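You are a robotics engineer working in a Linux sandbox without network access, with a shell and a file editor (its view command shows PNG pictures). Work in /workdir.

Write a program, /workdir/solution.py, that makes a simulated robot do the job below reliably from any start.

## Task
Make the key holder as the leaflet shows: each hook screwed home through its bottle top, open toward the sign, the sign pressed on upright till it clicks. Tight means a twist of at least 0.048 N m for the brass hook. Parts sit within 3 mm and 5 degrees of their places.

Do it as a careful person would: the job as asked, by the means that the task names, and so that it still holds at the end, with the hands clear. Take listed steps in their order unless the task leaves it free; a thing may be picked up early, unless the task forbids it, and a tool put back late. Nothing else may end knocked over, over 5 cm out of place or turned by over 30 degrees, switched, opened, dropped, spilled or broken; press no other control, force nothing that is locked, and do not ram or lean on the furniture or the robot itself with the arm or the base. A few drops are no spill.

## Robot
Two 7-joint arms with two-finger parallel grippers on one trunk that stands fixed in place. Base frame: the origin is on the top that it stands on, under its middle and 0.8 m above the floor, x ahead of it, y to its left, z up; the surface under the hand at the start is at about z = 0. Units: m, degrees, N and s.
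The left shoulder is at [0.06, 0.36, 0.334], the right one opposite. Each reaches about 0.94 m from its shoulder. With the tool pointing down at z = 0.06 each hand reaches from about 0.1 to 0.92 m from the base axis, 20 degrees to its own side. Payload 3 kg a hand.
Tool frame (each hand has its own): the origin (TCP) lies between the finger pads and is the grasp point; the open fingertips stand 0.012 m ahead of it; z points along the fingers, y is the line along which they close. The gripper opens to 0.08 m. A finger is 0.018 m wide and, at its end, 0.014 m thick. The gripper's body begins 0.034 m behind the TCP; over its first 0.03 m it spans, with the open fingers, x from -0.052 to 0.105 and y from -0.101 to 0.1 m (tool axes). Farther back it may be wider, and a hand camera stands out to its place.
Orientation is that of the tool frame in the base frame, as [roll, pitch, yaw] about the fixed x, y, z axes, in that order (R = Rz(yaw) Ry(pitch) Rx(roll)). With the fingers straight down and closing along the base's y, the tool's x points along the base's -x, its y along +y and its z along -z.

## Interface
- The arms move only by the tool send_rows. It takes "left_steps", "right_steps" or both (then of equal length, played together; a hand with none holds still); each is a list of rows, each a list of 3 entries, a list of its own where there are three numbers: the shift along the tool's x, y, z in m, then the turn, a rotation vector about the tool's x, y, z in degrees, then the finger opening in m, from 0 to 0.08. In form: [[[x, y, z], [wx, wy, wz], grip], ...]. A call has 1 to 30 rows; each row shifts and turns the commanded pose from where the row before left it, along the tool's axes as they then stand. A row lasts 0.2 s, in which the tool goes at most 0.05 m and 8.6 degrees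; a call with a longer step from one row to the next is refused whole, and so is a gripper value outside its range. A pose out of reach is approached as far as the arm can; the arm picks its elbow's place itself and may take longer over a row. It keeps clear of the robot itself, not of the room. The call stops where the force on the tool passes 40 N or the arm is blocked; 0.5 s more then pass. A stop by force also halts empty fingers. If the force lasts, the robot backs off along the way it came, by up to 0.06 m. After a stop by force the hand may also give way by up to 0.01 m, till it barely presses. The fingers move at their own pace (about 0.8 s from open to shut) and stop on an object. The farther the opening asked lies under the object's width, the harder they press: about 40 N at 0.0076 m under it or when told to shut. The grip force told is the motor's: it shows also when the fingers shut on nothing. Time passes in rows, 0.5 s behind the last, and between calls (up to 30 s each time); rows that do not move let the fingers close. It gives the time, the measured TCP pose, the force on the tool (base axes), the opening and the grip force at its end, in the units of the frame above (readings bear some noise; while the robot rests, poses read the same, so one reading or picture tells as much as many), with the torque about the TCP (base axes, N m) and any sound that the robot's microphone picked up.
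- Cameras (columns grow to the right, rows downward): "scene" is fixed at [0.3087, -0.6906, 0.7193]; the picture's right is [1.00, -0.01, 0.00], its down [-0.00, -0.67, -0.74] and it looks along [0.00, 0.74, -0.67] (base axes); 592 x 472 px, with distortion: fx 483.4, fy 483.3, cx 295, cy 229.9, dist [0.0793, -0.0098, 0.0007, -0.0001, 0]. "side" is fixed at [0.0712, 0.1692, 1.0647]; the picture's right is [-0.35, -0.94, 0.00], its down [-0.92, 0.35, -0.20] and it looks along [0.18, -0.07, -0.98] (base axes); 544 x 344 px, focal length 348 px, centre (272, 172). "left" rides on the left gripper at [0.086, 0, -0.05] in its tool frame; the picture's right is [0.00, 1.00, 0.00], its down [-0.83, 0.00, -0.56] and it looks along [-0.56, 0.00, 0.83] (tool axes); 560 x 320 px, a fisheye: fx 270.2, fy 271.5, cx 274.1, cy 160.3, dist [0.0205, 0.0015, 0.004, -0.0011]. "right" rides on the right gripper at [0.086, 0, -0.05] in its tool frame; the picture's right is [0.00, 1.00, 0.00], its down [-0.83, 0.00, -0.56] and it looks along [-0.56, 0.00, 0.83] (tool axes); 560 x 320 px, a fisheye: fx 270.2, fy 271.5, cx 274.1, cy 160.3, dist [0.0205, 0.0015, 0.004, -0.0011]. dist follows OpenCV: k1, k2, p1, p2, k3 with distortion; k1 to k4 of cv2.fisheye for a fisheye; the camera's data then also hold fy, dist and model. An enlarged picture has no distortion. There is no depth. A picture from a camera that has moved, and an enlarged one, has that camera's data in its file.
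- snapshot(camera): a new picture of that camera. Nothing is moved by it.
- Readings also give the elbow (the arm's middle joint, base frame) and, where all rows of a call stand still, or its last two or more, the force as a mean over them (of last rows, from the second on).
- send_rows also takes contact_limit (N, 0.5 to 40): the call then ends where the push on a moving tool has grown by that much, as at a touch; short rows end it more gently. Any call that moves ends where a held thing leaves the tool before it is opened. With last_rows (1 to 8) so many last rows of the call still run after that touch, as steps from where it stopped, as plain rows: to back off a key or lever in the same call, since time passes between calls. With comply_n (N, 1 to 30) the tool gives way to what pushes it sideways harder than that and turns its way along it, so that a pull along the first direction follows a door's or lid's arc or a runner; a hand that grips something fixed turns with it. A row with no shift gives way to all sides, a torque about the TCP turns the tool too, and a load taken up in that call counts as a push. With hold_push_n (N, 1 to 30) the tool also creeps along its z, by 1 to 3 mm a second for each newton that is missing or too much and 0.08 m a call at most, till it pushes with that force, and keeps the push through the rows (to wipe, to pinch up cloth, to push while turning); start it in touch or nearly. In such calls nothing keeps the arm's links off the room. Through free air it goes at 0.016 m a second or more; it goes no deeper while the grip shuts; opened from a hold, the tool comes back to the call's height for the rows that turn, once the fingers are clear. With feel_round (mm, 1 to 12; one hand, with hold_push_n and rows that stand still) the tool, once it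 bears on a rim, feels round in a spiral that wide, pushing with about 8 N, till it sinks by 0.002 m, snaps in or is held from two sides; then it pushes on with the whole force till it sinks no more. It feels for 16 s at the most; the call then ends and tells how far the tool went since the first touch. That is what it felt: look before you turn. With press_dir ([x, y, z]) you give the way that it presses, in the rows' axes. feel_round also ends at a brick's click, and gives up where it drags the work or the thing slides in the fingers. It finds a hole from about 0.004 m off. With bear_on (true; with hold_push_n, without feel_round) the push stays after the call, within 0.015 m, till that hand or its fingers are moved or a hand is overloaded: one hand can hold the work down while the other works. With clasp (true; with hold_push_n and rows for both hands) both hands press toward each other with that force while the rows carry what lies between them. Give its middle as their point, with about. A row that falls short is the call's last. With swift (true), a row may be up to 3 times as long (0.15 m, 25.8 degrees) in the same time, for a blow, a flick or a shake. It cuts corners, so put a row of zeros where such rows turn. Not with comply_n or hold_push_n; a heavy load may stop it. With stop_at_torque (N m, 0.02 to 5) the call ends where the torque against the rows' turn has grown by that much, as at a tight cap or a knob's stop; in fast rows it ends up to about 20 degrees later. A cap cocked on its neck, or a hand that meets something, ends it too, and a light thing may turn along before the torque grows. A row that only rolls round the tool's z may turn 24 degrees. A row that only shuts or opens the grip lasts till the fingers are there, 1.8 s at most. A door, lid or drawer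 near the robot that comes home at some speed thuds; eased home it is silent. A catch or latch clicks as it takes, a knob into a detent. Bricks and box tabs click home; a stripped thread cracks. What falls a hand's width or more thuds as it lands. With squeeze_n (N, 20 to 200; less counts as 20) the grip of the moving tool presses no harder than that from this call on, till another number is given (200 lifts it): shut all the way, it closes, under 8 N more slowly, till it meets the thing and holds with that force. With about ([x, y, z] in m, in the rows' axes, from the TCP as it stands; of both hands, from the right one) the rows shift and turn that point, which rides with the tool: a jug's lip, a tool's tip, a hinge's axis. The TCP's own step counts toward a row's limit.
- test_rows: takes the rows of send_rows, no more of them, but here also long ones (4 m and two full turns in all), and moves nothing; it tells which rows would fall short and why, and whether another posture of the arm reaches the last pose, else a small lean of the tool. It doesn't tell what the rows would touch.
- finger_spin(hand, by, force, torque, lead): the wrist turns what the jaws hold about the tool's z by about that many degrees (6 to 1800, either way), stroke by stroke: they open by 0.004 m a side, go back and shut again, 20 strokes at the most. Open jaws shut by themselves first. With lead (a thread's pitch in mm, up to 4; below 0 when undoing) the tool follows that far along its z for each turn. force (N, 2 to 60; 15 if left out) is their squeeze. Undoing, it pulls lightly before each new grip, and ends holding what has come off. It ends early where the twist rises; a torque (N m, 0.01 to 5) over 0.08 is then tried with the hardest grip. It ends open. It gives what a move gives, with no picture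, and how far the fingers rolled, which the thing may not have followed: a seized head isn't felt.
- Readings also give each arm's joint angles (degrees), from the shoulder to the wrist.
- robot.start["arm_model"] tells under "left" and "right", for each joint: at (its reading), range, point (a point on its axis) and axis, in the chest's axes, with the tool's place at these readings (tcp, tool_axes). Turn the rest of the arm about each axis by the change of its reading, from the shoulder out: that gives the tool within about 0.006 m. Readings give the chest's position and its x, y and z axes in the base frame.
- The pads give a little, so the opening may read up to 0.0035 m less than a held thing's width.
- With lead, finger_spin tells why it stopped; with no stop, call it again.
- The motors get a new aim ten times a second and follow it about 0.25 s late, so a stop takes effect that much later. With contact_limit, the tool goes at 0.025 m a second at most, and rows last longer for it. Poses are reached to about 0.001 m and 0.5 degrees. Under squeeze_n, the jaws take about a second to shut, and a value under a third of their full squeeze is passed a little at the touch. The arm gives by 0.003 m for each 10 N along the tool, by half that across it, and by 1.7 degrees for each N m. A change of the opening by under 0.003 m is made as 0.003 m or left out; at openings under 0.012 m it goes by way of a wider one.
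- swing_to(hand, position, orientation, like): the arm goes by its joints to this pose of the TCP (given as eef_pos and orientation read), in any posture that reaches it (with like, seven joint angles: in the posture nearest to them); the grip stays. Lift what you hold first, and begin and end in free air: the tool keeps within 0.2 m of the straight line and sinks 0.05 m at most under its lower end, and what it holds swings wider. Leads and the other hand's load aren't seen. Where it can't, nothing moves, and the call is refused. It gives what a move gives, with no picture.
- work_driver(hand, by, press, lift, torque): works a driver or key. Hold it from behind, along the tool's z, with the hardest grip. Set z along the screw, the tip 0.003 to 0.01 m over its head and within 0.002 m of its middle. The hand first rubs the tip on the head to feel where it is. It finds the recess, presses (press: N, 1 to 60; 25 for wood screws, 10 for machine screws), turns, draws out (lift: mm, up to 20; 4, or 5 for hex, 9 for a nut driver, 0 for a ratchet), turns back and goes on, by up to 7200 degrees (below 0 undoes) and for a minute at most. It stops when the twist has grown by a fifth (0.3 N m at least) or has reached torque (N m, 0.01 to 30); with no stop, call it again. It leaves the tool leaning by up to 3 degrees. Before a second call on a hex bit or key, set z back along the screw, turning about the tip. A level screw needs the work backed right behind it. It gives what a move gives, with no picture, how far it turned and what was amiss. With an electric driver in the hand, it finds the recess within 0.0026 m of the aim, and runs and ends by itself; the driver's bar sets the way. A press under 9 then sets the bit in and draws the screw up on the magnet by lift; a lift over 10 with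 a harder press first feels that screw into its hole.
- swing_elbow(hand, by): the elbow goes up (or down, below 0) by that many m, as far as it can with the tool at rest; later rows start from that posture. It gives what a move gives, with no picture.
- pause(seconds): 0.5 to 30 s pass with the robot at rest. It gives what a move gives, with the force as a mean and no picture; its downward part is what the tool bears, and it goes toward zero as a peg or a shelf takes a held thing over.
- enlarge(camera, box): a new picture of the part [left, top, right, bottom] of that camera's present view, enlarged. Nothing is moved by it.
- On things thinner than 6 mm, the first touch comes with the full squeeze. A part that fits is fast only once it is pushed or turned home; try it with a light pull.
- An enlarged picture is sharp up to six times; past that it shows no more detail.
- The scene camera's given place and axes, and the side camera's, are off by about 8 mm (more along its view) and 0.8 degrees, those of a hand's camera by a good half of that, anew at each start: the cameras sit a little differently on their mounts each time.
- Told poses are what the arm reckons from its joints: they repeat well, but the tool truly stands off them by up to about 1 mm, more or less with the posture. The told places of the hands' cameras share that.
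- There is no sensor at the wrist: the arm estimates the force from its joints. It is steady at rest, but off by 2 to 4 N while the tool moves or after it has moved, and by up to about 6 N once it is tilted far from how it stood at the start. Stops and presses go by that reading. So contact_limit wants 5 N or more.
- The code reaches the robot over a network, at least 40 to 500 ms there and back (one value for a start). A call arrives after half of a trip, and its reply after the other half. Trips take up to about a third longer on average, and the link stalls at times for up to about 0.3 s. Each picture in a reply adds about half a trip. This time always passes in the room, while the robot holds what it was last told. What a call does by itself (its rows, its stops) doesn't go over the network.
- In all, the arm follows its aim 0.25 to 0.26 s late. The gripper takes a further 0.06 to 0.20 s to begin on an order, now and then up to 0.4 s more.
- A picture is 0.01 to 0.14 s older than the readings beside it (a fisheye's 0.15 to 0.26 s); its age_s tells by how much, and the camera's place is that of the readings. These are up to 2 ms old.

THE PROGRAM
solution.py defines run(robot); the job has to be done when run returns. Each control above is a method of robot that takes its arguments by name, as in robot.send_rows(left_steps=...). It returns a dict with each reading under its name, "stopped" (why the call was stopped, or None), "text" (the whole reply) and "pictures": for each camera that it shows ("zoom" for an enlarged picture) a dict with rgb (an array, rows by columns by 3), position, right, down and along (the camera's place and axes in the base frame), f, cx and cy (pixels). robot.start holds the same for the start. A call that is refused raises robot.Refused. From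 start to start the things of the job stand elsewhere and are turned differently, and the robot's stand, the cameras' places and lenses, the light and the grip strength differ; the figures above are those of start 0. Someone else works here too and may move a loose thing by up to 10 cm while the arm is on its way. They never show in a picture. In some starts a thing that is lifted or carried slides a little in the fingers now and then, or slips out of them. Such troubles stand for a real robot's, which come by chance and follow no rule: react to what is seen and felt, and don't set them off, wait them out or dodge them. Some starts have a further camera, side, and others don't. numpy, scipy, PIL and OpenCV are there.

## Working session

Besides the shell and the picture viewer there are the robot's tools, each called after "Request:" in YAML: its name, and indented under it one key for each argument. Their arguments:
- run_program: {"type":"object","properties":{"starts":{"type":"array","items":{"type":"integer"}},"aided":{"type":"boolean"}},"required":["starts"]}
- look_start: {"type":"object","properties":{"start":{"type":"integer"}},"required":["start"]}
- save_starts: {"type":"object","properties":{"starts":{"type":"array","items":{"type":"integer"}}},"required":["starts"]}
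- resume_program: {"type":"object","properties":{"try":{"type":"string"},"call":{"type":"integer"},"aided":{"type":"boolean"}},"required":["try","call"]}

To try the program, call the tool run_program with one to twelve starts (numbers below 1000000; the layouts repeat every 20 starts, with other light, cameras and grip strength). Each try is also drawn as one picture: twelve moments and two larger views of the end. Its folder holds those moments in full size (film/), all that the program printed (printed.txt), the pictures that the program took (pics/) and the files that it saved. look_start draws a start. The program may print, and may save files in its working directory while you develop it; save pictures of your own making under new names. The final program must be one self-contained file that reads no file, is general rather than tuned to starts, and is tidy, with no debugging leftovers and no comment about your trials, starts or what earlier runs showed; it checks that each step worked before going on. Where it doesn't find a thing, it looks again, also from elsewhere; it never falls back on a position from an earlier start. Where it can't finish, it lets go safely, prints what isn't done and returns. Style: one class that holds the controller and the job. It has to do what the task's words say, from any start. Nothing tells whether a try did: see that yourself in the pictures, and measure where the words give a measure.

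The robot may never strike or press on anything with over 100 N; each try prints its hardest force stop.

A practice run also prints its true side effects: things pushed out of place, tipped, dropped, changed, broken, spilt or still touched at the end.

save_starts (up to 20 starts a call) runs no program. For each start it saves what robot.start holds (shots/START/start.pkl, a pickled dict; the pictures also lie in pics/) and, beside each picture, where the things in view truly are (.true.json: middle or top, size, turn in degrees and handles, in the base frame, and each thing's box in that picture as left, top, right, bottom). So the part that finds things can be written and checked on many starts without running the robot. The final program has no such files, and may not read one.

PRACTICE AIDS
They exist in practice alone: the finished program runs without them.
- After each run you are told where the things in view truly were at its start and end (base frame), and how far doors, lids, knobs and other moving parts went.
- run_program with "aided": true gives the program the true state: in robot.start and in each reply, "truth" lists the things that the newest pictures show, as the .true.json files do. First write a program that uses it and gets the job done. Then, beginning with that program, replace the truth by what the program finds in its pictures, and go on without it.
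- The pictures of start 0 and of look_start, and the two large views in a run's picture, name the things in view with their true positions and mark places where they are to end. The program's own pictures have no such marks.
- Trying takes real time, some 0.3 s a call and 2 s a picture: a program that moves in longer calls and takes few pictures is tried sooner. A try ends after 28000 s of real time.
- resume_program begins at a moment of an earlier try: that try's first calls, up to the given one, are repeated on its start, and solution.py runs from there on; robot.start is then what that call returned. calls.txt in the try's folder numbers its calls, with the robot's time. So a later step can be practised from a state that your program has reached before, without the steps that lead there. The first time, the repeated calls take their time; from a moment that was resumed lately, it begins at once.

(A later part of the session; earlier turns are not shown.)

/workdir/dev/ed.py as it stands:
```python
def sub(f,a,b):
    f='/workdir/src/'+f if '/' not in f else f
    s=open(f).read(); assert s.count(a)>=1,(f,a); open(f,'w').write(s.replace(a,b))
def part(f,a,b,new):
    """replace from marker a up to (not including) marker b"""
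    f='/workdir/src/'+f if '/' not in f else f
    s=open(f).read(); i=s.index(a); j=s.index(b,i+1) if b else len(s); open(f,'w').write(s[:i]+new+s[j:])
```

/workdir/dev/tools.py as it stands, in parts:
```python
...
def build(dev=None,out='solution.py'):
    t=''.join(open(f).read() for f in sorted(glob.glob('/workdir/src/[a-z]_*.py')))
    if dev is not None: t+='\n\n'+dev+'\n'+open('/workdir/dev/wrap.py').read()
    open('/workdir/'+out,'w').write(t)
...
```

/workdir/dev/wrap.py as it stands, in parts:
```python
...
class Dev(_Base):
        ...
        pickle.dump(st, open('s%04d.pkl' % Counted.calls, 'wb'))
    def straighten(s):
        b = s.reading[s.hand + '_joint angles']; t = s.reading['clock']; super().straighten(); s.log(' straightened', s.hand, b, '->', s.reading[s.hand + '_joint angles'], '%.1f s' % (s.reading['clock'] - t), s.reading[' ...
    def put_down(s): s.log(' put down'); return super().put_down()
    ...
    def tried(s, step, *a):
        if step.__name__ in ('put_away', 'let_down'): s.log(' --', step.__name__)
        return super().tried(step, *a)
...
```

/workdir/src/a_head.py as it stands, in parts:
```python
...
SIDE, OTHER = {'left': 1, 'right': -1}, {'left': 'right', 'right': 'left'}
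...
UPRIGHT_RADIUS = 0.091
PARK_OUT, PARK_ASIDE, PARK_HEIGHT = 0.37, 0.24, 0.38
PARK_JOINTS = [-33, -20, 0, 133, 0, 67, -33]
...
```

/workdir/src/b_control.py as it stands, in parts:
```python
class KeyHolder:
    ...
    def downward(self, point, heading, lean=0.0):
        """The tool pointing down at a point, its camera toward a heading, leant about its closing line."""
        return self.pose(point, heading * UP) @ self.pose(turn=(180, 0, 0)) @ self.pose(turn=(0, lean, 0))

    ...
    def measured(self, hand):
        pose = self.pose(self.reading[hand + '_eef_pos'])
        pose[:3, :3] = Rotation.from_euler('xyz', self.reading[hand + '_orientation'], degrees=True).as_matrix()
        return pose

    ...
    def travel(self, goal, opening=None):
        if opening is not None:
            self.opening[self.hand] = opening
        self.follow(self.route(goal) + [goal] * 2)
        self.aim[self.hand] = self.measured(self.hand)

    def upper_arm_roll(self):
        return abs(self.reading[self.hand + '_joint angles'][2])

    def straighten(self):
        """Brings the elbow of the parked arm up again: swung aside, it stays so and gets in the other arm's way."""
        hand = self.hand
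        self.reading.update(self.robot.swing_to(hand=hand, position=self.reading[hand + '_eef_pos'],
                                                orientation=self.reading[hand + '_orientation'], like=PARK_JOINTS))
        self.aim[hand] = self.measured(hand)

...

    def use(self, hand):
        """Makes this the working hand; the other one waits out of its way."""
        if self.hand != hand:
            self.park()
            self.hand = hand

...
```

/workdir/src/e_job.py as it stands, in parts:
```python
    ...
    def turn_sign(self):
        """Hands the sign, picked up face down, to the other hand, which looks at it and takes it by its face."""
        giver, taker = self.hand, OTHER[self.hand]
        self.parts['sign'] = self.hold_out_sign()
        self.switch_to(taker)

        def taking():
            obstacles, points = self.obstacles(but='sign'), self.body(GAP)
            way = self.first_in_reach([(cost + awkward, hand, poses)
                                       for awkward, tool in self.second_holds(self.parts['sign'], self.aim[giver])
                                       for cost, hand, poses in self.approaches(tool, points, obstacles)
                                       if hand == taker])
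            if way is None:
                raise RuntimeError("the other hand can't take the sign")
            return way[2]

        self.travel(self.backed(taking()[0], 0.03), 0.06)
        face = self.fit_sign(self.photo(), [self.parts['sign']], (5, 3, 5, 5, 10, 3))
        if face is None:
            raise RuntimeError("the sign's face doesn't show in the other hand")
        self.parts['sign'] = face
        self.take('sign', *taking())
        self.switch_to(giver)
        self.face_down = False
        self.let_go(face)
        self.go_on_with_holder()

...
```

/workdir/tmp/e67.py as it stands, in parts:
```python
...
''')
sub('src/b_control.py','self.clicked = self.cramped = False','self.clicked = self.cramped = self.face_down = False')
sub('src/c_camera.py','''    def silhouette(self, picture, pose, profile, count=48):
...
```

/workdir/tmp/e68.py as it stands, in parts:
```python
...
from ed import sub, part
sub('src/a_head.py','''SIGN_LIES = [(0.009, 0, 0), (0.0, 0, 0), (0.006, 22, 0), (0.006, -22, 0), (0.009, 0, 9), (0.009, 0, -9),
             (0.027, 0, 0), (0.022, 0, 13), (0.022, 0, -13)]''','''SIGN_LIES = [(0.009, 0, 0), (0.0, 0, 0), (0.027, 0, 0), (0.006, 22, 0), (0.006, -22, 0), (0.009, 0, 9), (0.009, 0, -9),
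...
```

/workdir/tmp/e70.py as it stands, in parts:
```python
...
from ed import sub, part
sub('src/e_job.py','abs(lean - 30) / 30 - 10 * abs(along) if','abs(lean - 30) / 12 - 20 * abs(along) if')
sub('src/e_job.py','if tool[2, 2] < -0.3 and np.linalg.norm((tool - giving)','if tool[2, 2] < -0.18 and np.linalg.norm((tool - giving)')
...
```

View /workdir/runs/070_start160/film.png

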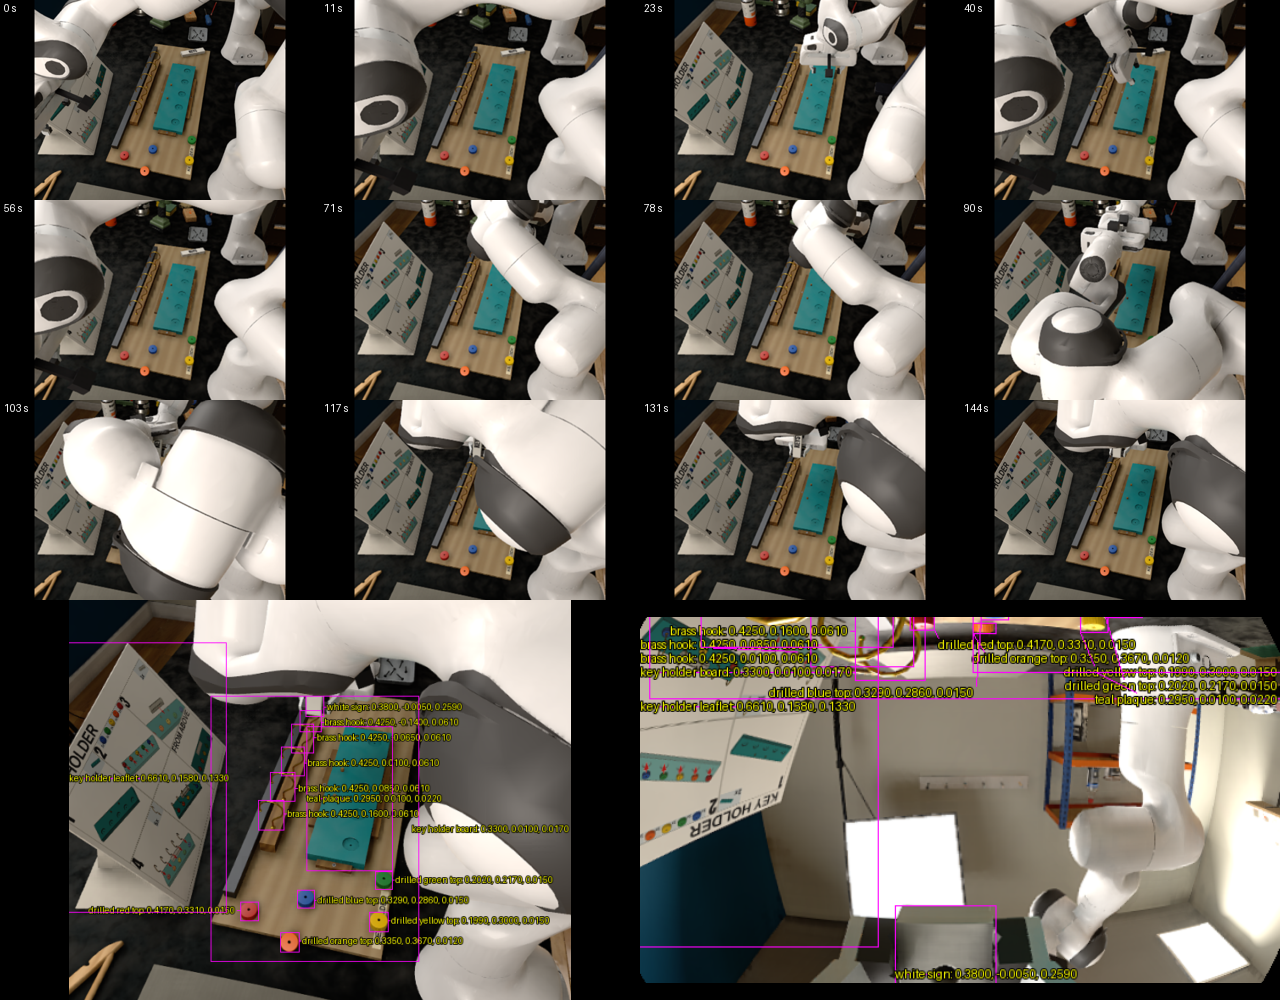

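```bash
cd /workdir; cat > tmp/e71.py <<'E'
import sys; sys.path.insert(0,'dev')
from ed import sub, part
part('src/b_control.py','    def straighten(self):','    def use(self','''    def straighten(self, place):
        """Takes the arm by its joints to its waiting posture, elbow up: swung aside, that is in the other arm's way."""
        self.reading.update(self.robot.swing_to(hand=self.hand, position=place, orientation=[180, 0, 180],
                                                like=PARK_JOINTS))
        self.aim[self.hand], self.cramped = self.measured(self.hand), False

    def park(self):
        if self.hand:
            x, y, _ = self.shoulder[self.hand].tolist()
            place = [x + PARK_OUT, y + PARK_ASIDE * SIDE[self.hand], PARK_HEIGHT]
            try:
                self.travel(self.downward(place, 180))
            except RuntimeError:
                # A wound-up wrist can't follow the route, but high over the work there is room to unwind it.
                if not self.cramped or self.aim[self.hand][2, 3] < SWING_HEIGHT:
                    raise
                self.straighten(place)
            if self.upper_arm_roll() > 10:
                self.tried(self.straighten, place)
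            self.hand = None
        return True

''')
sub('src/a_head.py','PARK_OUT, PARK_ASIDE, PARK_HEIGHT = 0.37, 0.24, 0.38','PARK_OUT, PARK_ASIDE, PARK_HEIGHT, SWING_HEIGHT = 0.37, 0.24, 0.38, 0.3')
sub('src/e_job.py','''        """Hands the sign, picked up face down, to the other hand, which looks at it and takes it by its face."""
        giver, taker = self.hand, OTHER[self.hand]
''','''        """Hands the sign, picked up face down, to the other hand, which looks at it and takes it by its face.

        Both arms come from their waiting posture, so that each has a way back.
        """
        giver, taker = self.hand, OTHER[self.hand]
        self.park()
        self.use(giver)
''')
sub('dev/wrap.py','def straighten(s):','def straighten(s, place):')
sub('dev/wrap.py','super().straighten()','super().straighten(place)')
E
python3 tmp/e71.py; grep -n "straighten" src/*.py; python3 dev/tools.py "VERBOSE=0; HOOKS=[]
def SCRIPT(k): k.run()" 070_start160 56
```

```text
src/b_control.py:302:    def straighten(self, place):
src/b_control.py:318:                self.straighten(place)
src/b_control.py:320:                self.tried(self.straighten, place)
```

Request:
resume_program:
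  try: "070_start160"
  call: 56
  aided: true

```text
start 160: the program ran to its end; ended at 249 s after 89 calls; force stops 0; side effects: none; picture: runs/071_start160/film.png
truly, at the start (base frame, m): drilled red top middle [0.417, 0.331, 0.015], turned 70.0 degrees; drilled orange top middle [0.335, 0.367, 0.012], turned -54.0 degrees; drilled yellow top middle [0.199, 0.3, 0.015], turned -75.0 degrees; drilled green top middle [0.202, 0.217, 0.015], turned 52.0 degrees; drilled blue top middle [0.329, 0.286, 0.015], turned 120.0 degrees; brass hook middle [0.425, 0.16, 0.061], turned -90.0 degrees; brass hook middle [0.425, 0.085, 0.061], turned -90.0 degrees; brass hook middle [0.425, 0.01, 0.061], turned -90.0 degrees; brass hook middle [0.425, -0.065, 0.061], turned -90.0 degrees; brass hook middle [0.425, -0.14, 0.061], turned -90.0 degrees; white sign middle [0.27, -0.3, 0.016], turned -152.0 degrees; key holder leaflet middle [0.661, 0.158, 0.133], turned -78.0 degrees; wooden hanger middle [0.668, 0.649, 0.006], turned -88.0 degrees; silver top board middle [0.36, 0.645, 0.024], turned -89.0 degrees; orange spray button middle [0.77, -0.47, 0.19], slid to -0.0 (shut 0.0, open 0.003); key holder board middle [0.33, 0.01, 0.017], turned -90.0 degrees
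truly, at the end (base frame, m): drilled red top middle [0.417, 0.331, 0.015], turned 70.0 degrees; drilled orange top middle [0.335, 0.367, 0.012], turned -53.0 degrees; drilled yellow top middle [0.199, 0.3, 0.015], turned -75.0 degrees; drilled green top middle [0.202, 0.217, 0.015], turned 52.0 degrees; drilled blue top middle [0.329, 0.286, 0.015], turned 120.0 degrees; brass hook middle [0.425, 0.16, 0.061], turned -90.0 degrees; brass hook middle [0.425, 0.085, 0.061], turned -90.0 degrees; brass hook middle [0.425, 0.01, 0.061], turned -90.0 degrees; brass hook middle [0.425, -0.065, 0.061], turned -90.0 degrees; brass hook middle [0.425, -0.14, 0.061], turned -90.0 degrees; white sign middle [0.327, 0.01, 0.034], turned -90.0 degrees; bit holder middle [0.57, -0.551, 0.189], turned to 0.0 degrees (shut 0.0, open 360.0); direction switch middle [0.483, -0.509, 0.16], slid to 0.0 (shut 0.0, open 0.008); cordless screwdriver middle [0.488, -0.507, 0.13], turned -28.0 degrees; screwdriver trigger middle [0.498, -0.512, 0.14], slid to -0.0 (shut 0.0, open 0.008); silver top board middle [0.36, 0.645, 0.024], turned -89.0 degrees
truly, parts that move: orange spray button slides from 0 (shut) to 3 (open) mm: -0 at the start, -0 to -0 on the way, -0 at the end; bit holder turns from 0 (shut) to 360 (open) degrees: 0 at the start, 0 to 0 on the way, 0 at the end; screwdriver trigger slides from 0 (shut) to 8 (open) mm: -0 at the start, -0 to -0 on the way, -0 at the end; direction switch slides from 0 (shut) to 8 (open) mm: 0 at the start, 0 to 0 on the way, 0 at the end
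The key holder is made.
```

```bash
cd /workdir; grep -vE "contact_limit': 40|shut w|C at" runs/071_start160/log.txt | cut -c1-220 | head -40; python3 dev/tools.py "VERBOSE=0; HOOKS=[]
def SCRIPT(k): k.run()" 070_start171 104
```

```text
[99] == <lambda> call 56
[103]     l 7 {'contact_limit': 10} at [388.1  96.6 355.9] off [ 0.  -0.8  0.2] F [-3.5, -2.3, -2.1] w 0.0383 Tz 0.22 hd 123.4 
[103]  -- put_away
[104]     l 16  at [390.  115.7 355.9] off [ -40.  -484.3  -24.1] F [-3.5, -4.8, -1.2] w 0.0383 Tz 0.29 hd 126.5 left hand out of reach, approached as far as the arm can: row 1 (row 1: joint 5, 6 at its end (1 is at the 
[111]  straightened left [-74.6, 49.4, 98.9, 132.3, -163.6, -32.8, 114.2] -> [-32.7, -20.5, -0.3, 133.2, 0.0, 67.4, -32.9] 6.3 s None 0.0383
[111]  put down
[111]   refused 1 of 18 ['r [0.253 0.242 0.026] t30 [  0.66 168.28]'] 
[127] == -> True
[127] == mount_sign sign call 74
[133]  straightened right [-16.5, -21.2, -15.2, 133.2, -5.7, 67.5, -28.2] -> [-33.3, -20.4, 0.1, 133.1, 0.4, 67.3, -33.4] 1.3 s None 0.0385
[140]  #2 sign   NONE truth [0.351, -0.266, 0.016] share -1.00
[140]  #3 sign {'back': True}  [ 350.3 -266.4   16.6] tilt 0.7 yaw -0.1 err [-0.7 -0.4  0.6] ttilt 180 tyaw 0.0 share 0.95
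[151]  #5 sign   NONE truth [0.351, -0.266, 0.016] share -1.00
[151]  #6 sign {'back': True}  [ 350.1 -264.9   15.6] tilt 0.2 yaw -0.7 err [-0.9  1.1 -0.4] ttilt 180 tyaw 0.0 share 0.99
[160]  picked sign right tilt 30 lean 30 heading 179 w 0.0294
[174]  #7 sign   [380.5   5.8 257.6] tilt 89.6 yaw 153.4 err [ 0.5 -0.2 -0.4] ttilt 91 tyaw 148.0 share 0.91
[188]  put down
[201] == -> False
[201] == mount_sign sign call 110
[203]  #9 sign   [ 350.8 -267.4   15.5] tilt 0.3 yaw -151.2 err [-0.2 -0.4 -0.5] ttilt 0 tyaw -151.0 share 0.97
[211]  picked sign left tilt 0 lean 0 heading 29 w 0.0293
[214]  #10 sign  held [268.6   8.6  83.9] tilt 0.2 yaw -90.9 err [ 0.6 -1.4 -1.1] ttilt 0 tyaw -91.0 share 0.95
[214]  #11 pegs (([1.4, 0.7, 0.2]), (-90.01))
[224]  #13 sign   [327.8   9.2  34.9] tilt 0.4 yaw -89.7 err [ 0.8 -0.8 -0.1] ttilt 0 tyaw -90.0 share 0.97
[239] == -> True
[239] == fix_hook red hook call 142
[248]  straightened left [50.3, -60.0, -60.5, 129.0, -49.1, 91.1, 7.6] -> [-33.1, -20.4, 0.1, 133.2, 0.1, 67.2, -33.1] 3.2 s None 0.038
[248] == -> True
[248] == fix_hook orange hook call 145
[248] == -> True
[248] == fix_hook yellow hook call 145
[248] == -> True
[248] == fix_hook green hook call 145
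[248] == -> True
[248] == fix_hook blue hook call 145
[248] == -> True
[248] == park call 145
[248] == -> True
```

Request:
resume_program:
  try: "070_start171"
  call: 104
  aided: true

```text
start 171: the program ran to its end; ended at 277 s after 55 calls; force stops 0; side effects: none; picture: runs/072_start171/film.png
truly, at the start (base frame, m): drilled red top middle [0.308, 0.219, 0.015], turned -88.0 degrees; drilled orange top middle [0.397, 0.212, 0.015], turned -74.0 degrees; drilled yellow top middle [0.284, 0.319, 0.011], turned -94.0 degrees; drilled green top middle [0.462, 0.276, 0.015], turned -148.0 degrees; drilled blue top middle [0.339, 0.27, 0.015], turned -134.0 degrees; brass hook middle [0.425, 0.11, 0.061], turned -90.0 degrees; brass hook middle [0.425, 0.035, 0.061], turned -90.0 degrees; brass hook middle [0.425, -0.04, 0.061], turned -90.0 degrees; brass hook middle [0.425, -0.115, 0.061], turned -90.0 degrees; brass hook middle [0.425, -0.19, 0.061], turned -90.0 degrees; white sign middle [0.209, -0.084, 0.016], turned -89.0 degrees; key holder leaflet middle [0.651, 0.139, 0.133], turned -98.0 degrees; silver top board middle [0.36, 0.595, 0.024], turned -88.0 degrees; key holder board middle [0.33, -0.04, 0.017], turned -90.0 degrees; wooden hanger middle [0.668, 0.599, 0.006], turned -88.0 degrees; teal plaque middle [0.295, -0.04, 0.022], turned -90.0 degrees
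truly, at the end (base frame, m): drilled red top middle [0.308, 0.219, 0.015], turned -88.0 degrees; drilled orange top middle [0.397, 0.212, 0.015], turned -74.0 degrees; drilled yellow top middle [0.284, 0.319, 0.011], turned -94.0 degrees; drilled green top middle [0.462, 0.276, 0.015], turned -148.0 degrees; drilled blue top middle [0.339, 0.27, 0.015], turned -134.0 degrees; brass hook middle [0.425, 0.11, 0.061], turned -90.0 degrees; brass hook middle [0.425, 0.035, 0.061], turned -90.0 degrees; brass hook middle [0.425, -0.04, 0.061], turned -90.0 degrees; brass hook middle [0.425, -0.115, 0.061], turned -90.0 degrees; brass hook middle [0.425, -0.19, 0.061], turned -90.0 degrees; white sign middle [0.327, -0.04, 0.034], turned -90.0 degrees; direction switch middle [0.483, -0.559, 0.16], slid to 0.0 (shut 0.0, open 0.008); bit holder middle [0.57, -0.601, 0.189], turned to 0.0 degrees (shut 0.0, open 360.0); cordless screwdriver middle [0.488, -0.557, 0.13], turned -28.0 degrees; screwdriver trigger middle [0.498, -0.562, 0.14], slid to -0.0 (shut 0.0, open 0.008); silver top board middle [0.36, 0.595, 0.024], turned -88.0 degrees
truly, parts that move: direction switch slides from 0 (shut) to 8 (open) mm: 0 at the start, 0 to 0 on the way, 0 at the end; screwdriver trigger slides from 0 (shut) to 8 (open) mm: -0 at the start, -0 to -0 on the way, -0 at the end; bit holder turns from 0 (shut) to 360 (open) degrees: 0 at the start, 0 to 0 on the way, 0 at the end
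The key holder is made.
```

```bash
cd /workdir; grep -vE "contact_limit': 40|shut w|C at" runs/072_start171/log.txt | cut -c1-220 | head -30
```

```text
[194] == <lambda> call 104
[198]     r 7 {'contact_limit': 10} at [383.4 -59.3 364.8] off [-0.3  0.5  0.4] F [2.3, -1.1, 0.0] w 0.0379 Tz 0.0 hd -105.5 
[198]  -- put_away
[199]     r 17  at [383.6 -65.8 363.4] off [-46.5 534.2 -16.6] F [0.4, -0.4, -0.7] w 0.0379 Tz -0.16 hd -106.9 right hand out of reach, approached as far as the arm can: row 1 (row 1: joint 5, 6 at its end (1 is at the s
[204]  straightened right [-68.6, 37.6, 101.9, 127.7, -163.1, -32.6, 114.7] -> [-31.8, -20.6, -1.1, 133.3, -0.3, 67.0, -32.7] 5.2 s None 0.0379
[204]  put down
[204]   refused 1 of 15 ['l [ 0.303 -0.356  0.026] t30 [ 0.6  17.61]'] 
[227]  straightened left [95.9, 29.6, -135.6, 132.1, 21.2, 71.4, -50.7] -> [-33.2, -20.2, 0.2, 132.9, 0.2, 67.5, -33.3] 4.9 s None 0.0385
[227] == -> True
[227] == mount_sign sign call 125
[234]  #2 sign   [ 358.2 -313.8   14.9] tilt 0.7 yaw 0.3 err [ 1.2  0.2 -1.1] ttilt 0 tyaw 0.0 share 0.90
[243]  picked sign left tilt 1 lean 0 heading -180 w 0.0291
[246]  #3 sign  held [269.8 -39.7  84.2] tilt 0.2 yaw -89.4 err [ 0.8 -0.7 -0.8] ttilt 0 tyaw -90.0 share 0.90
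[246]  #4 pegs (([-0.6, -0.7, -0.8]), (-89.77))
[256]  #6 sign   [326.8 -40.4  34.8] tilt 0.3 yaw -89.5 err [-0.2 -0.4 -0.2] ttilt 0 tyaw -90.0 share 0.90
[271] == -> True
[271] == fix_hook red hook call 157
[277] == -> True
[277] == fix_hook orange hook call 159
[277] == -> True
[277] == fix_hook yellow hook call 159
[277] == -> True
[277] == fix_hook green hook call 159
[277] == -> True
[277] == fix_hook blue hook call 159
[277] == -> True
[277] == park call 159
[277] == -> True
```

```bash
cd /workdir; python3 dev/tools.py "VERBOSE=0; HOOKS=[]
def SCRIPT(k):
    k.attempt(k.survey); k.survey=lambda: True; k.done|=set(TOPS)
    def flip():
        k.come_to('sign')
        if k.face_down: return True
        k.face_down=True
        way=k.first_in_reach(k.grasps('sign',k.parts['sign'],(0,)) or k.grasps('sign',k.parts['sign'])); k.travel(way[2][0],0.06); k.pick_up('sign',*way[2])
        orig=k.fit_sign; k.fit_sign=lambda p,g,s: orig(p,g,s,back=True)
        try: k.turn_sign()
        finally: del k.fit_sign
        k.put_down(); del k.parts['sign']; return True
    print('laid face down:',any(k.attempt(flip) for _ in range(3))); k.log('######## TEST'); k.run()"
```

```text
(no output)
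```

Request:
run_program:
  starts: [171,160,176,177,161,165]
  aided: true

```text
start 171: the program crashed; ended at 105 s after 50 calls; force stops 0; side effects: none; picture: runs/073_start171/film.png
truly, at the start (base frame, m): drilled red top middle [0.308, 0.219, 0.015], turned -88.0 degrees; drilled orange top middle [0.397, 0.212, 0.015], turned -74.0 degrees; drilled yellow top middle [0.284, 0.319, 0.011], turned -94.0 degrees; drilled green top middle [0.462, 0.276, 0.015], turned -148.0 degrees; drilled blue top middle [0.339, 0.27, 0.015], turned -134.0 degrees; brass hook middle [0.425, 0.11, 0.061], turned -90.0 degrees; brass hook middle [0.425, 0.035, 0.061], turned -90.0 degrees; brass hook middle [0.425, -0.04, 0.061], turned -90.0 degrees; brass hook middle [0.425, -0.115, 0.061], turned -90.0 degrees; brass hook middle [0.425, -0.19, 0.061], turned -90.0 degrees; white sign middle [0.209, -0.084, 0.016], turned -89.0 degrees; key holder leaflet middle [0.651, 0.139, 0.133], turned -98.0 degrees; silver top board middle [0.36, 0.595, 0.024], turned -88.0 degrees; key holder board middle [0.33, -0.04, 0.017], turned -90.0 degrees; wooden hanger middle [0.668, 0.599, 0.006], turned -88.0 degrees; teal plaque middle [0.295, -0.04, 0.022], turned -90.0 degrees
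truly, at the end (base frame, m): drilled red top middle [0.308, 0.219, 0.015], turned -88.0 degrees; drilled orange top middle [0.397, 0.212, 0.015], turned -74.0 degrees; drilled yellow top middle [0.284, 0.319, 0.011], turned -94.0 degrees; drilled green top middle [0.462, 0.276, 0.015], turned -148.0 degrees; drilled blue top middle [0.339, 0.27, 0.015], turned -134.0 degrees; brass hook middle [0.425, 0.11, 0.061], turned -90.0 degrees; brass hook middle [0.425, 0.035, 0.061], turned -90.0 degrees; brass hook middle [0.425, -0.04, 0.061], turned -90.0 degrees; brass hook middle [0.425, -0.115, 0.061], turned -90.0 degrees; brass hook middle [0.425, -0.19, 0.061], turned -90.0 degrees; white sign middle [0.199, -0.122, 0.016], turned -89.0 degrees; teal plaque middle [0.295, -0.04, 0.022], turned -90.0 degrees; key holder board middle [0.33, -0.04, 0.017], turned -90.0 degrees; direction switch middle [0.483, -0.559, 0.16], slid to 0.0 (shut 0.0, open 0.008); bit holder middle [0.57, -0.601, 0.189], turned to 0.0 degrees (shut 0.0, open 360.0); cordless screwdriver middle [0.488, -0.557, 0.13], turned -28.0 degrees
truly, parts that move: direction switch slides from 0 (shut) to 8 (open) mm: 0 at the start, 0 to 0 on the way, 0 at the end; screwdriver trigger slides from 0 (shut) to 8 (open) mm: -0 at the start, -0 to -0 on the way, -0 at the end; bit holder turns from 0 (shut) to 360 (open) degrees: 0 at the start, 0 to 0 on the way, 0 at the end
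[87]   MOVED sign [ 0.209 -0.084  0.016] [ 0.199 -0.122  0.016] 0
Traceback (most recent call last):
  File "solution.py", line 2104, in run
    if 'SCRIPT' in globals(): return SCRIPT(k)
                                     ~~~~~~^^^
  File "solution.py", line 1949, in SCRIPT
    print('laid face down:',any(k.attempt(flip) for _ in range(3))); k.log('######## TEST'); k.run()
                            ~~~^^^^^^^^^^^^^^^^^^^^^^^^^^^^^^^^^^^
  File "solution.py", line 1949, in <genexpr>
    print('laid face down:',any(k.attempt(flip) for _ in range(3))); k.log('######## TEST'); k.run()
                                ~~~~~~~~~^^^^^^
  File "solution.py", line 2026, in attempt
    s.dump(); s.log('==', step.__name__, *a, 'call', Counted.calls); r = super().attempt(step, *a, **k); s.log('== ->', r); return r
                                                                         ~~~~~~~~~~~~~~~^^^^^^^^^^^^^^^
  File "solution.py", line 1907, in attempt
    return self.tried(step, *arguments)
           ~~~~~~~~~~^^^^^^^^^^^^^^^^^^
  File "solution.py", line 2078, in tried
    return super().tried(step, *a)
           ~~~~~~~~~~~~~^^^^^^^^^^
  File "solution.py", line 1848, in tried
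    return step(*arguments)
  File "solution.py", line 1944, in flip
    way=k.first_in_reach(k.grasps('sign',k.parts['sign'],(0,)) or k.grasps('sign',k.parts['sign'])); k.travel(way[2][0],0.06); k.pick_up('sign',*way[2])
                                                                                                              ~~~^^^
TypeError: 'NoneType' object is not subscriptable

start 160: the program ran to its end; ended at 249 s after 135 calls; force stops 0; side effects: none; picture: runs/073_start160/film.png
truly, at the start (base frame, m): drilled red top middle [0.417, 0.331, 0.015], turned 70.0 degrees; drilled orange top middle [0.335, 0.367, 0.012], turned -54.0 degrees; drilled yellow top middle [0.199, 0.3, 0.015], turned -75.0 degrees; drilled green top middle [0.202, 0.217, 0.015], turned 52.0 degrees; drilled blue top middle [0.329, 0.286, 0.015], turned 120.0 degrees; brass hook middle [0.425, 0.16, 0.061], turned -90.0 degrees; brass hook middle [0.425, 0.085, 0.061], turned -90.0 degrees; brass hook middle [0.425, 0.01, 0.061], turned -90.0 degrees; brass hook middle [0.425, -0.065, 0.061], turned -90.0 degrees; brass hook middle [0.425, -0.14, 0.061], turned -90.0 degrees; white sign middle [0.27, -0.3, 0.016], turned -152.0 degrees; key holder leaflet middle [0.661, 0.158, 0.133], turned -78.0 degrees; wooden hanger middle [0.668, 0.649, 0.006], turned -88.0 degrees; silver top board middle [0.36, 0.645, 0.024], turned -89.0 degrees; orange spray button middle [0.77, -0.47, 0.19], slid to -0.0 (shut 0.0, open 0.003); key holder board middle [0.33, 0.01, 0.017], turned -90.0 degrees
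truly, at the end (base frame, m): drilled red top middle [0.417, 0.331, 0.015], turned 70.0 degrees; drilled orange top middle [0.335, 0.367, 0.012], turned -54.0 degrees; drilled yellow top middle [0.199, 0.3, 0.015], turned -75.0 degrees; drilled green top middle [0.202, 0.217, 0.015], turned 52.0 degrees; drilled blue top middle [0.329, 0.286, 0.015], turned 120.0 degrees; brass hook middle [0.425, 0.16, 0.061], turned -90.0 degrees; brass hook middle [0.425, 0.085, 0.061], turned -90.0 degrees; brass hook middle [0.425, 0.01, 0.061], turned -90.0 degrees; brass hook middle [0.425, -0.065, 0.061], turned -90.0 degrees; brass hook middle [0.425, -0.14, 0.061], turned -90.0 degrees; white sign middle [0.327, 0.01, 0.034], turned -90.0 degrees; bit holder middle [0.57, -0.551, 0.189], turned to 0.0 degrees (shut 0.0, open 360.0); direction switch middle [0.483, -0.509, 0.16], slid to 0.0 (shut 0.0, open 0.008); cordless screwdriver middle [0.488, -0.507, 0.13], turned -28.0 degrees; screwdriver trigger middle [0.498, -0.512, 0.14], slid to -0.0 (shut 0.0, open 0.008); silver top board middle [0.36, 0.645, 0.024], turned -89.0 degrees
truly, parts that move: orange spray button slides from 0 (shut) to 3 (open) mm: -0 at the start, -0 to -0 on the way, -0 at the end; bit holder turns from 0 (shut) to 360 (open) degrees: 0 at the start, 0 to 0 on the way, 0 at the end; screwdriver trigger slides from 0 (shut) to 8 (open) mm: -0 at the start, -0 to -0 on the way, -0 at the end; direction switch slides from 0 (shut) to 8 (open) mm: 0 at the start, 0 to 0 on the way, 0 at the end
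[88] TROUBLE Refused('it found no way there; nothing moved')
laid face down: True
The key holder is made.

start 176: the program ran to its end; ended at 315 s after 166 calls; force stops 0; side effects: none; picture: runs/073_start176/film.png
truly, at the start (base frame, m): drilled red top middle [0.434, 0.368, 0.012], turned -177.0 degrees; drilled orange top middle [0.187, 0.043, 0.015], turned 81.0 degrees; drilled yellow top middle [0.202, 0.1, 0.015], turned 160.0 degrees; drilled green top middle [0.196, 0.365, 0.013], turned -147.0 degrees; drilled blue top middle [0.261, 0.316, 0.015], turned 46.0 degrees; brass hook middle [0.425, 0.16, 0.061], turned -90.0 degrees; brass hook middle [0.425, 0.085, 0.061], turned -90.0 degrees; brass hook middle [0.425, 0.01, 0.061], turned -90.0 degrees; brass hook middle [0.425, -0.065, 0.061], turned -90.0 degrees; brass hook middle [0.425, -0.14, 0.061], turned -90.0 degrees; white sign middle [0.323, -0.292, 0.016], turned -151.0 degrees; key holder leaflet middle [0.688, 0.096, 0.133], turned -75.0 degrees; wooden hanger middle [0.668, 0.649, 0.006], turned -88.0 degrees; cordless screwdriver middle [0.488, -0.507, 0.13], turned -28.0 degrees; direction switch middle [0.483, -0.509, 0.16], slid to 0.0 (shut 0.0, open 0.008); orange spray button middle [0.77, -0.47, 0.19], slid to -0.0 (shut 0.0, open 0.003)
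truly, at the end (base frame, m): drilled red top middle [0.434, 0.368, 0.012], turned -177.0 degrees; drilled orange top middle [0.187, 0.043, 0.015], turned 81.0 degrees; drilled yellow top middle [0.202, 0.1, 0.015], turned 160.0 degrees; drilled green top middle [0.196, 0.365, 0.013], turned -147.0 degrees; drilled blue top middle [0.261, 0.316, 0.015], turned 46.0 degrees; brass hook middle [0.425, 0.16, 0.061], turned -90.0 degrees; brass hook middle [0.425, 0.085, 0.061], turned -90.0 degrees; brass hook middle [0.425, 0.01, 0.061], turned -90.0 degrees; brass hook middle [0.425, -0.065, 0.061], turned -90.0 degrees; brass hook middle [0.425, -0.14, 0.061], turned -90.0 degrees; white sign middle [0.327, 0.01, 0.034], turned -90.0 degrees; bit holder middle [0.57, -0.551, 0.189], turned to 0.0 degrees (shut 0.0, open 360.0); direction switch middle [0.483, -0.509, 0.16], slid to 0.0 (shut 0.0, open 0.008); cordless screwdriver middle [0.488, -0.507, 0.13], turned -28.0 degrees; silver top board middle [0.36, 0.645, 0.024], turned -88.0 degrees; battery pack middle [0.487, -0.507, 0.03], turned -28.0 degrees
truly, parts that move: direction switch slides from 0 (shut) to 8 (open) mm: 0 at the start, 0 to 0 on the way, 0 at the end; orange spray button slides from 0 (shut) to 3 (open) mm: -0 at the start, -0 to -0 on the way, -0 at the end; screwdriver trigger slides from 0 (shut) to 8 (open) mm: -0 at the start, -0 to -0 on the way, -0 at the end; bit holder turns from 0 (shut) to 360 (open) degrees: 0 at the start, 0 to 0 on the way, 0 at the end
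laid face down: True
[158]   MOVED sign [0.355 0.285 0.016] [0.272 0.261 0.016] 180
[165] TROUBLE RuntimeError('the fingers missed the sign')
The key holder is made.

start 177: the program ran to its end; ended at 262 s after 152 calls; force stops 0; side effects: none; picture: runs/073_start177/film.png
truly, at the start (base frame, m): drilled red top middle [0.331, 0.234, 0.015], turned -12.0 degrees; drilled orange top middle [0.266, 0.174, 0.015], turned 178.0 degrees; drilled yellow top middle [0.201, -0.02, 0.015], turned -109.0 degrees; drilled green top middle [0.18, 0.041, 0.013], turned -106.0 degrees; drilled blue top middle [0.188, 0.21, 0.015], turned 165.0 degrees; brass hook middle [0.425, 0.06, 0.061], turned -90.0 degrees; brass hook middle [0.425, -0.015, 0.061], turned -90.0 degrees; brass hook middle [0.425, -0.09, 0.061], turned -90.0 degrees; brass hook middle [0.425, -0.165, 0.061], turned -90.0 degrees; brass hook middle [0.425, -0.24, 0.061], turned -90.0 degrees; white sign middle [0.41, -0.348, 0.016], turned -112.0 degrees; key holder leaflet middle [0.71, -0.001, 0.133], turned -96.0 degrees; cordless screwdriver middle [0.488, -0.607, 0.13], turned -28.0 degrees; screwdriver trigger middle [0.498, -0.612, 0.14], slid to -0.0 (shut 0.0, open 0.008); key holder board middle [0.33, -0.09, 0.017], turned -90.0 degrees; orange spray button middle [0.77, -0.57, 0.19], slid to -0.0 (shut 0.0, open 0.003)
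truly, at the end (base frame, m): drilled red top middle [0.331, 0.234, 0.015], turned -12.0 degrees; drilled orange top middle [0.266, 0.174, 0.015], turned 178.0 degrees; drilled yellow top middle [0.201, -0.02, 0.015], turned -109.0 degrees; drilled green top middle [0.18, 0.041, 0.013], turned -106.0 degrees; drilled blue top middle [0.188, 0.21, 0.015], turned 165.0 degrees; brass hook middle [0.425, 0.06, 0.061], turned -90.0 degrees; brass hook middle [0.425, -0.015, 0.061], turned -90.0 degrees; brass hook middle [0.425, -0.09, 0.061], turned -90.0 degrees; brass hook middle [0.425, -0.165, 0.061], turned -90.0 degrees; brass hook middle [0.425, -0.24, 0.061], turned -90.0 degrees; white sign middle [0.327, -0.09, 0.034], turned -90.0 degrees; direction switch middle [0.483, -0.609, 0.16], slid to 0.0 (shut 0.0, open 0.008); cordless screwdriver middle [0.488, -0.607, 0.13], turned -28.0 degrees; bit holder middle [0.57, -0.651, 0.189], turned to 0.0 degrees (shut 0.0, open 360.0); screwdriver trigger middle [0.498, -0.612, 0.14], slid to -0.0 (shut 0.0, open 0.008); battery pack middle [0.487, -0.607, 0.03], turned -28.0 degrees
truly, parts that move: screwdriver trigger slides from 0 (shut) to 8 (open) mm: -0 at the start, -0 to -0 on the way, -0 at the end; orange spray button slides from 0 (shut) to 3 (open) mm: -0 at the start, -0 to -0 on the way, -0 at the end; direction switch slides from 0 (shut) to 8 (open) mm: 0 at the start, 0 to 0 on the way, 0 at the end; bit holder turns from 0 (shut) to 360 (open) degrees: 0 at the start, 0 to 0 on the way, 0 at the end
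laid face down: True
[134]   MOVED sign [0.356 0.185 0.016] [0.405 0.212 0.016] 180
The key holder is made.

start 161: the program ran to its end; ended at 257 s after 145 calls; force stops 0; side effects: none; picture: runs/073_start161/film.png
truly, at the start (base frame, m): drilled red top middle [0.279, 0.387, 0.015], turned 156.0 degrees; drilled orange top middle [0.384, 0.416, 0.012], turned -129.0 degrees; drilled yellow top middle [0.469, 0.394, 0.015], turned -92.0 degrees; drilled green top middle [0.422, 0.319, 0.015], turned 160.0 degrees; drilled blue top middle [0.189, 0.126, 0.015], turned -178.0 degrees; brass hook middle [0.425, 0.21, 0.061], turned -90.0 degrees; brass hook middle [0.425, 0.135, 0.061], turned -90.0 degrees; brass hook middle [0.425, 0.06, 0.061], turned -90.0 degrees; brass hook middle [0.425, -0.015, 0.061], turned -90.0 degrees; brass hook middle [0.425, -0.09, 0.061], turned -90.0 degrees; white sign middle [0.372, -0.236, 0.016], turned -81.0 degrees; key holder leaflet middle [0.655, 0.186, 0.133], turned -82.0 degrees; key holder board middle [0.33, 0.06, 0.017], turned -90.0 degrees; silver top board middle [0.36, 0.695, 0.024], turned -88.0 degrees; orange spray button middle [0.77, -0.42, 0.19], slid to -0.0 (shut 0.0, open 0.003); teal plaque middle [0.295, 0.06, 0.022], turned -90.0 degrees
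truly, at the end (base frame, m): drilled red top middle [0.279, 0.387, 0.015], turned 156.0 degrees; drilled orange top middle [0.384, 0.416, 0.012], turned -129.0 degrees; drilled yellow top middle [0.469, 0.394, 0.015], turned -92.0 degrees; drilled green top middle [0.422, 0.319, 0.015], turned 160.0 degrees; drilled blue top middle [0.189, 0.126, 0.015], turned -178.0 degrees; brass hook middle [0.425, 0.21, 0.061], turned -90.0 degrees; brass hook middle [0.425, 0.135, 0.061], turned -90.0 degrees; brass hook middle [0.425, 0.06, 0.061], turned -90.0 degrees; brass hook middle [0.425, -0.015, 0.061], turned -90.0 degrees; brass hook middle [0.425, -0.09, 0.061], turned -90.0 degrees; white sign middle [0.327, 0.061, 0.034], turned -90.0 degrees; bit holder middle [0.57, -0.501, 0.189], turned to 0.0 degrees (shut 0.0, open 360.0); direction switch middle [0.483, -0.459, 0.16], slid to 0.0 (shut 0.0, open 0.008); cordless screwdriver middle [0.488, -0.457, 0.13], turned -28.0 degrees; screwdriver trigger middle [0.498, -0.462, 0.14], slid to -0.0 (shut 0.0, open 0.008); sponge middle [0.475, -0.65, 0.016]
truly, parts that move: orange spray button slides from 0 (shut) to 3 (open) mm: -0 at the start, -0 to -0 on the way, -0 at the end; screwdriver trigger slides from 0 (shut) to 8 (open) mm: -0 at the start, -0 to -0 on the way, -0 at the end; direction switch slides from 0 (shut) to 8 (open) mm: 0 at the start, 0 to 0 on the way, 0 at the end; bit holder turns from 0 (shut) to 360 (open) degrees: 0 at the start, 0 to 0 on the way, 0 at the end
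[90] TROUBLE Refused('it found no way there; nothing moved')
laid face down: True
The key holder is made.

start 165: the program ran to its end; ended at 242 s after 141 calls; force stops 0; side effects: none; picture: runs/073_start165/film.png
truly, at the start (base frame, m): drilled red top middle [0.393, 0.346, 0.015], turned -170.0 degrees; drilled orange top middle [0.213, 0.315, 0.015], turned -127.0 degrees; drilled yellow top middle [0.254, 0.247, 0.015], turned -104.0 degrees; drilled green top middle [0.18, 0.108, 0.013], turned 39.0 degrees; drilled blue top middle [0.28, 0.366, 0.013], turned 168.0 degrees; brass hook middle [0.425, 0.16, 0.061], turned -90.0 degrees; brass hook middle [0.425, 0.085, 0.061], turned -90.0 degrees; brass hook middle [0.425, 0.01, 0.061], turned -90.0 degrees; brass hook middle [0.425, -0.065, 0.061], turned -90.0 degrees; brass hook middle [0.425, -0.14, 0.061], turned -90.0 degrees; white sign middle [0.359, -0.29, 0.016], turned -79.0 degrees; key holder leaflet middle [0.688, 0.127, 0.133], turned -90.0 degrees; orange spray button middle [0.77, -0.47, 0.19], slid to -0.0 (shut 0.0, open 0.003); wooden hanger middle [0.668, 0.649, 0.006], turned -88.0 degrees; silver top board middle [0.36, 0.645, 0.024], turned -88.0 degrees; orange spray paint can middle [0.77, -0.47, 0.09], turned -90.0 degrees
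truly, at the end (base frame, m): drilled red top middle [0.393, 0.346, 0.015], turned -170.0 degrees; drilled orange top middle [0.213, 0.315, 0.015], turned -127.0 degrees; drilled yellow top middle [0.254, 0.247, 0.015], turned -104.0 degrees; drilled green top middle [0.18, 0.108, 0.013], turned 39.0 degrees; drilled blue top middle [0.28, 0.366, 0.013], turned 168.0 degrees; brass hook middle [0.425, 0.16, 0.061], turned -90.0 degrees; brass hook middle [0.425, 0.085, 0.061], turned -90.0 degrees; brass hook middle [0.425, 0.01, 0.061], turned -90.0 degrees; brass hook middle [0.425, -0.065, 0.061], turned -90.0 degrees; brass hook middle [0.425, -0.14, 0.061], turned -90.0 degrees; white sign middle [0.327, 0.01, 0.034], turned -90.0 degrees; bit holder middle [0.57, -0.551, 0.189], turned to 0.0 degrees (shut 0.0, open 360.0); direction switch middle [0.483, -0.509, 0.16], slid to 0.0 (shut 0.0, open 0.008); cordless screwdriver middle [0.488, -0.507, 0.13], turned -28.0 degrees; silver top board middle [0.36, 0.645, 0.024], turned -88.0 degrees; battery pack middle [0.487, -0.507, 0.03], turned -28.0 degrees
truly, parts that move: orange spray button slides from 0 (shut) to 3 (open) mm: -0 at the start, -0 to -0 on the way, -0 at the end; bit holder turns from 0 (shut) to 360 (open) degrees: 0 at the start, 0 to 0 on the way, 0 at the end; screwdriver trigger slides from 0 (shut) to 8 (open) mm: -0 at the start, -0 to -0 on the way, -0 at the end; direction switch slides from 0 (shut) to 8 (open) mm: 0 at the start, 0 to 0 on the way, 0 at the end
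laid face down: True
The key holder is made.
```

```bash
cd /workdir && python3 dev/tools.py && wc -l solution.py && awk 'length>120' solution.py | wc -l && grep -n "Refused" -B8 -A8 runs/073_start160/log.txt | cut -c1-220 | head -80
```

```text
1934 solution.py
0
11-[48] cal right [ 3.  -4.8  5. ] [0.03 0.04 0.23] plaque [294.5   8.9   0.5] -0.5
12-[48] == -> True
13-[48] == flip call 27
14-[65]  #4 sign   [ 270.1 -300.1   15.2] tilt 0.1 yaw -151.9 err [ 0.1 -0.1 -0.8] ttilt 0 tyaw -152.0 share 0.96
15-[71]  #6 sign   [ 270.4 -301.    14.9] tilt 0.2 yaw -151.8 err [ 0.4 -1.  -1.1] ttilt 0 tyaw -152.0 share 0.95
16-[79]     l 7 C at [ 237.8 -318.9   24.9] off [ 0.4 -0.2 -0.9] F [-0.1, -1.3, -2.6] w 0.038 Tz 0.18 hd 28.3 
17-[80]    shut w 0.0294
18-[81]  picked sign left tilt 0 lean 0 heading 28 w 0.0294
19:[88] TROUBLE Refused('it found no way there; nothing moved')
20-[88] Traceback (most recent call last):
21-  File "solution.py", line 1848, in tried
22-    return step(*arguments)
23-  File "solution.py", line 2040, in straighten
24-    b = s.reading[s.hand + '_joint angles']; t = s.reading['clock']; super().straighten(place); s.log(' straightened', s.hand, b, '->', s.reading[s.hand + '_joint angles'], '%.1f s' % (s.reading['clock'] - t), s.readi
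25-                                                                     ~~~~~~~~~~~~~~~~~~^^^^^^^
26-  File "solution.py", line 396, in straighten
27-    self.reading.update(self.robot.swing_to(hand=self.hand, position=place, orientation=[180, 0, 180],
--
30-                                            ^^^^^^^^^^^^^^^^^
31-  File "solution.py", line 2093, in f
32-    return getattr(s.r, n)(**k)
33-           ~~~~~~~~~~~~~~~^^^^^
36-           ~~~~~~~~~~~~^^
39:Refused: it found no way there; nothing moved
40-
41-[97]  #7 sign {'back': True}  [382.   -7.2 258. ] tilt 77.9 yaw -85.4 err [ 1.  -1.2  1. ] ttilt 78 tyaw -86.0 share 0.83
42-[103]     r 7 C at [381.8  -7.6 208.4] off [ 0.7 -0.5 -0.5] F [-1.1, -1.8, -1.2] w 0.038 Tz -0.12 hd -93.8 
43-[104]    shut w 0.0293
44-[116]  straightened left [-132.4, 55.6, 119.5, 129.1, -45.7, 87.7, 4.8] -> [-33.1, -20.3, 0.1, 133.1, 0.1, 67.4, -32.9] 4.9 s None 0.0383
45-[116]  put down
46-[128]     r 10 C at [ 303.7 -266.5   28.5] off [0.  0.1 5. ] F [-1.6, 0.2, -0.5] w 0.0293 Tz 0.14 hd 179.6 STOP 10 (right
47-[130] == -> True
```

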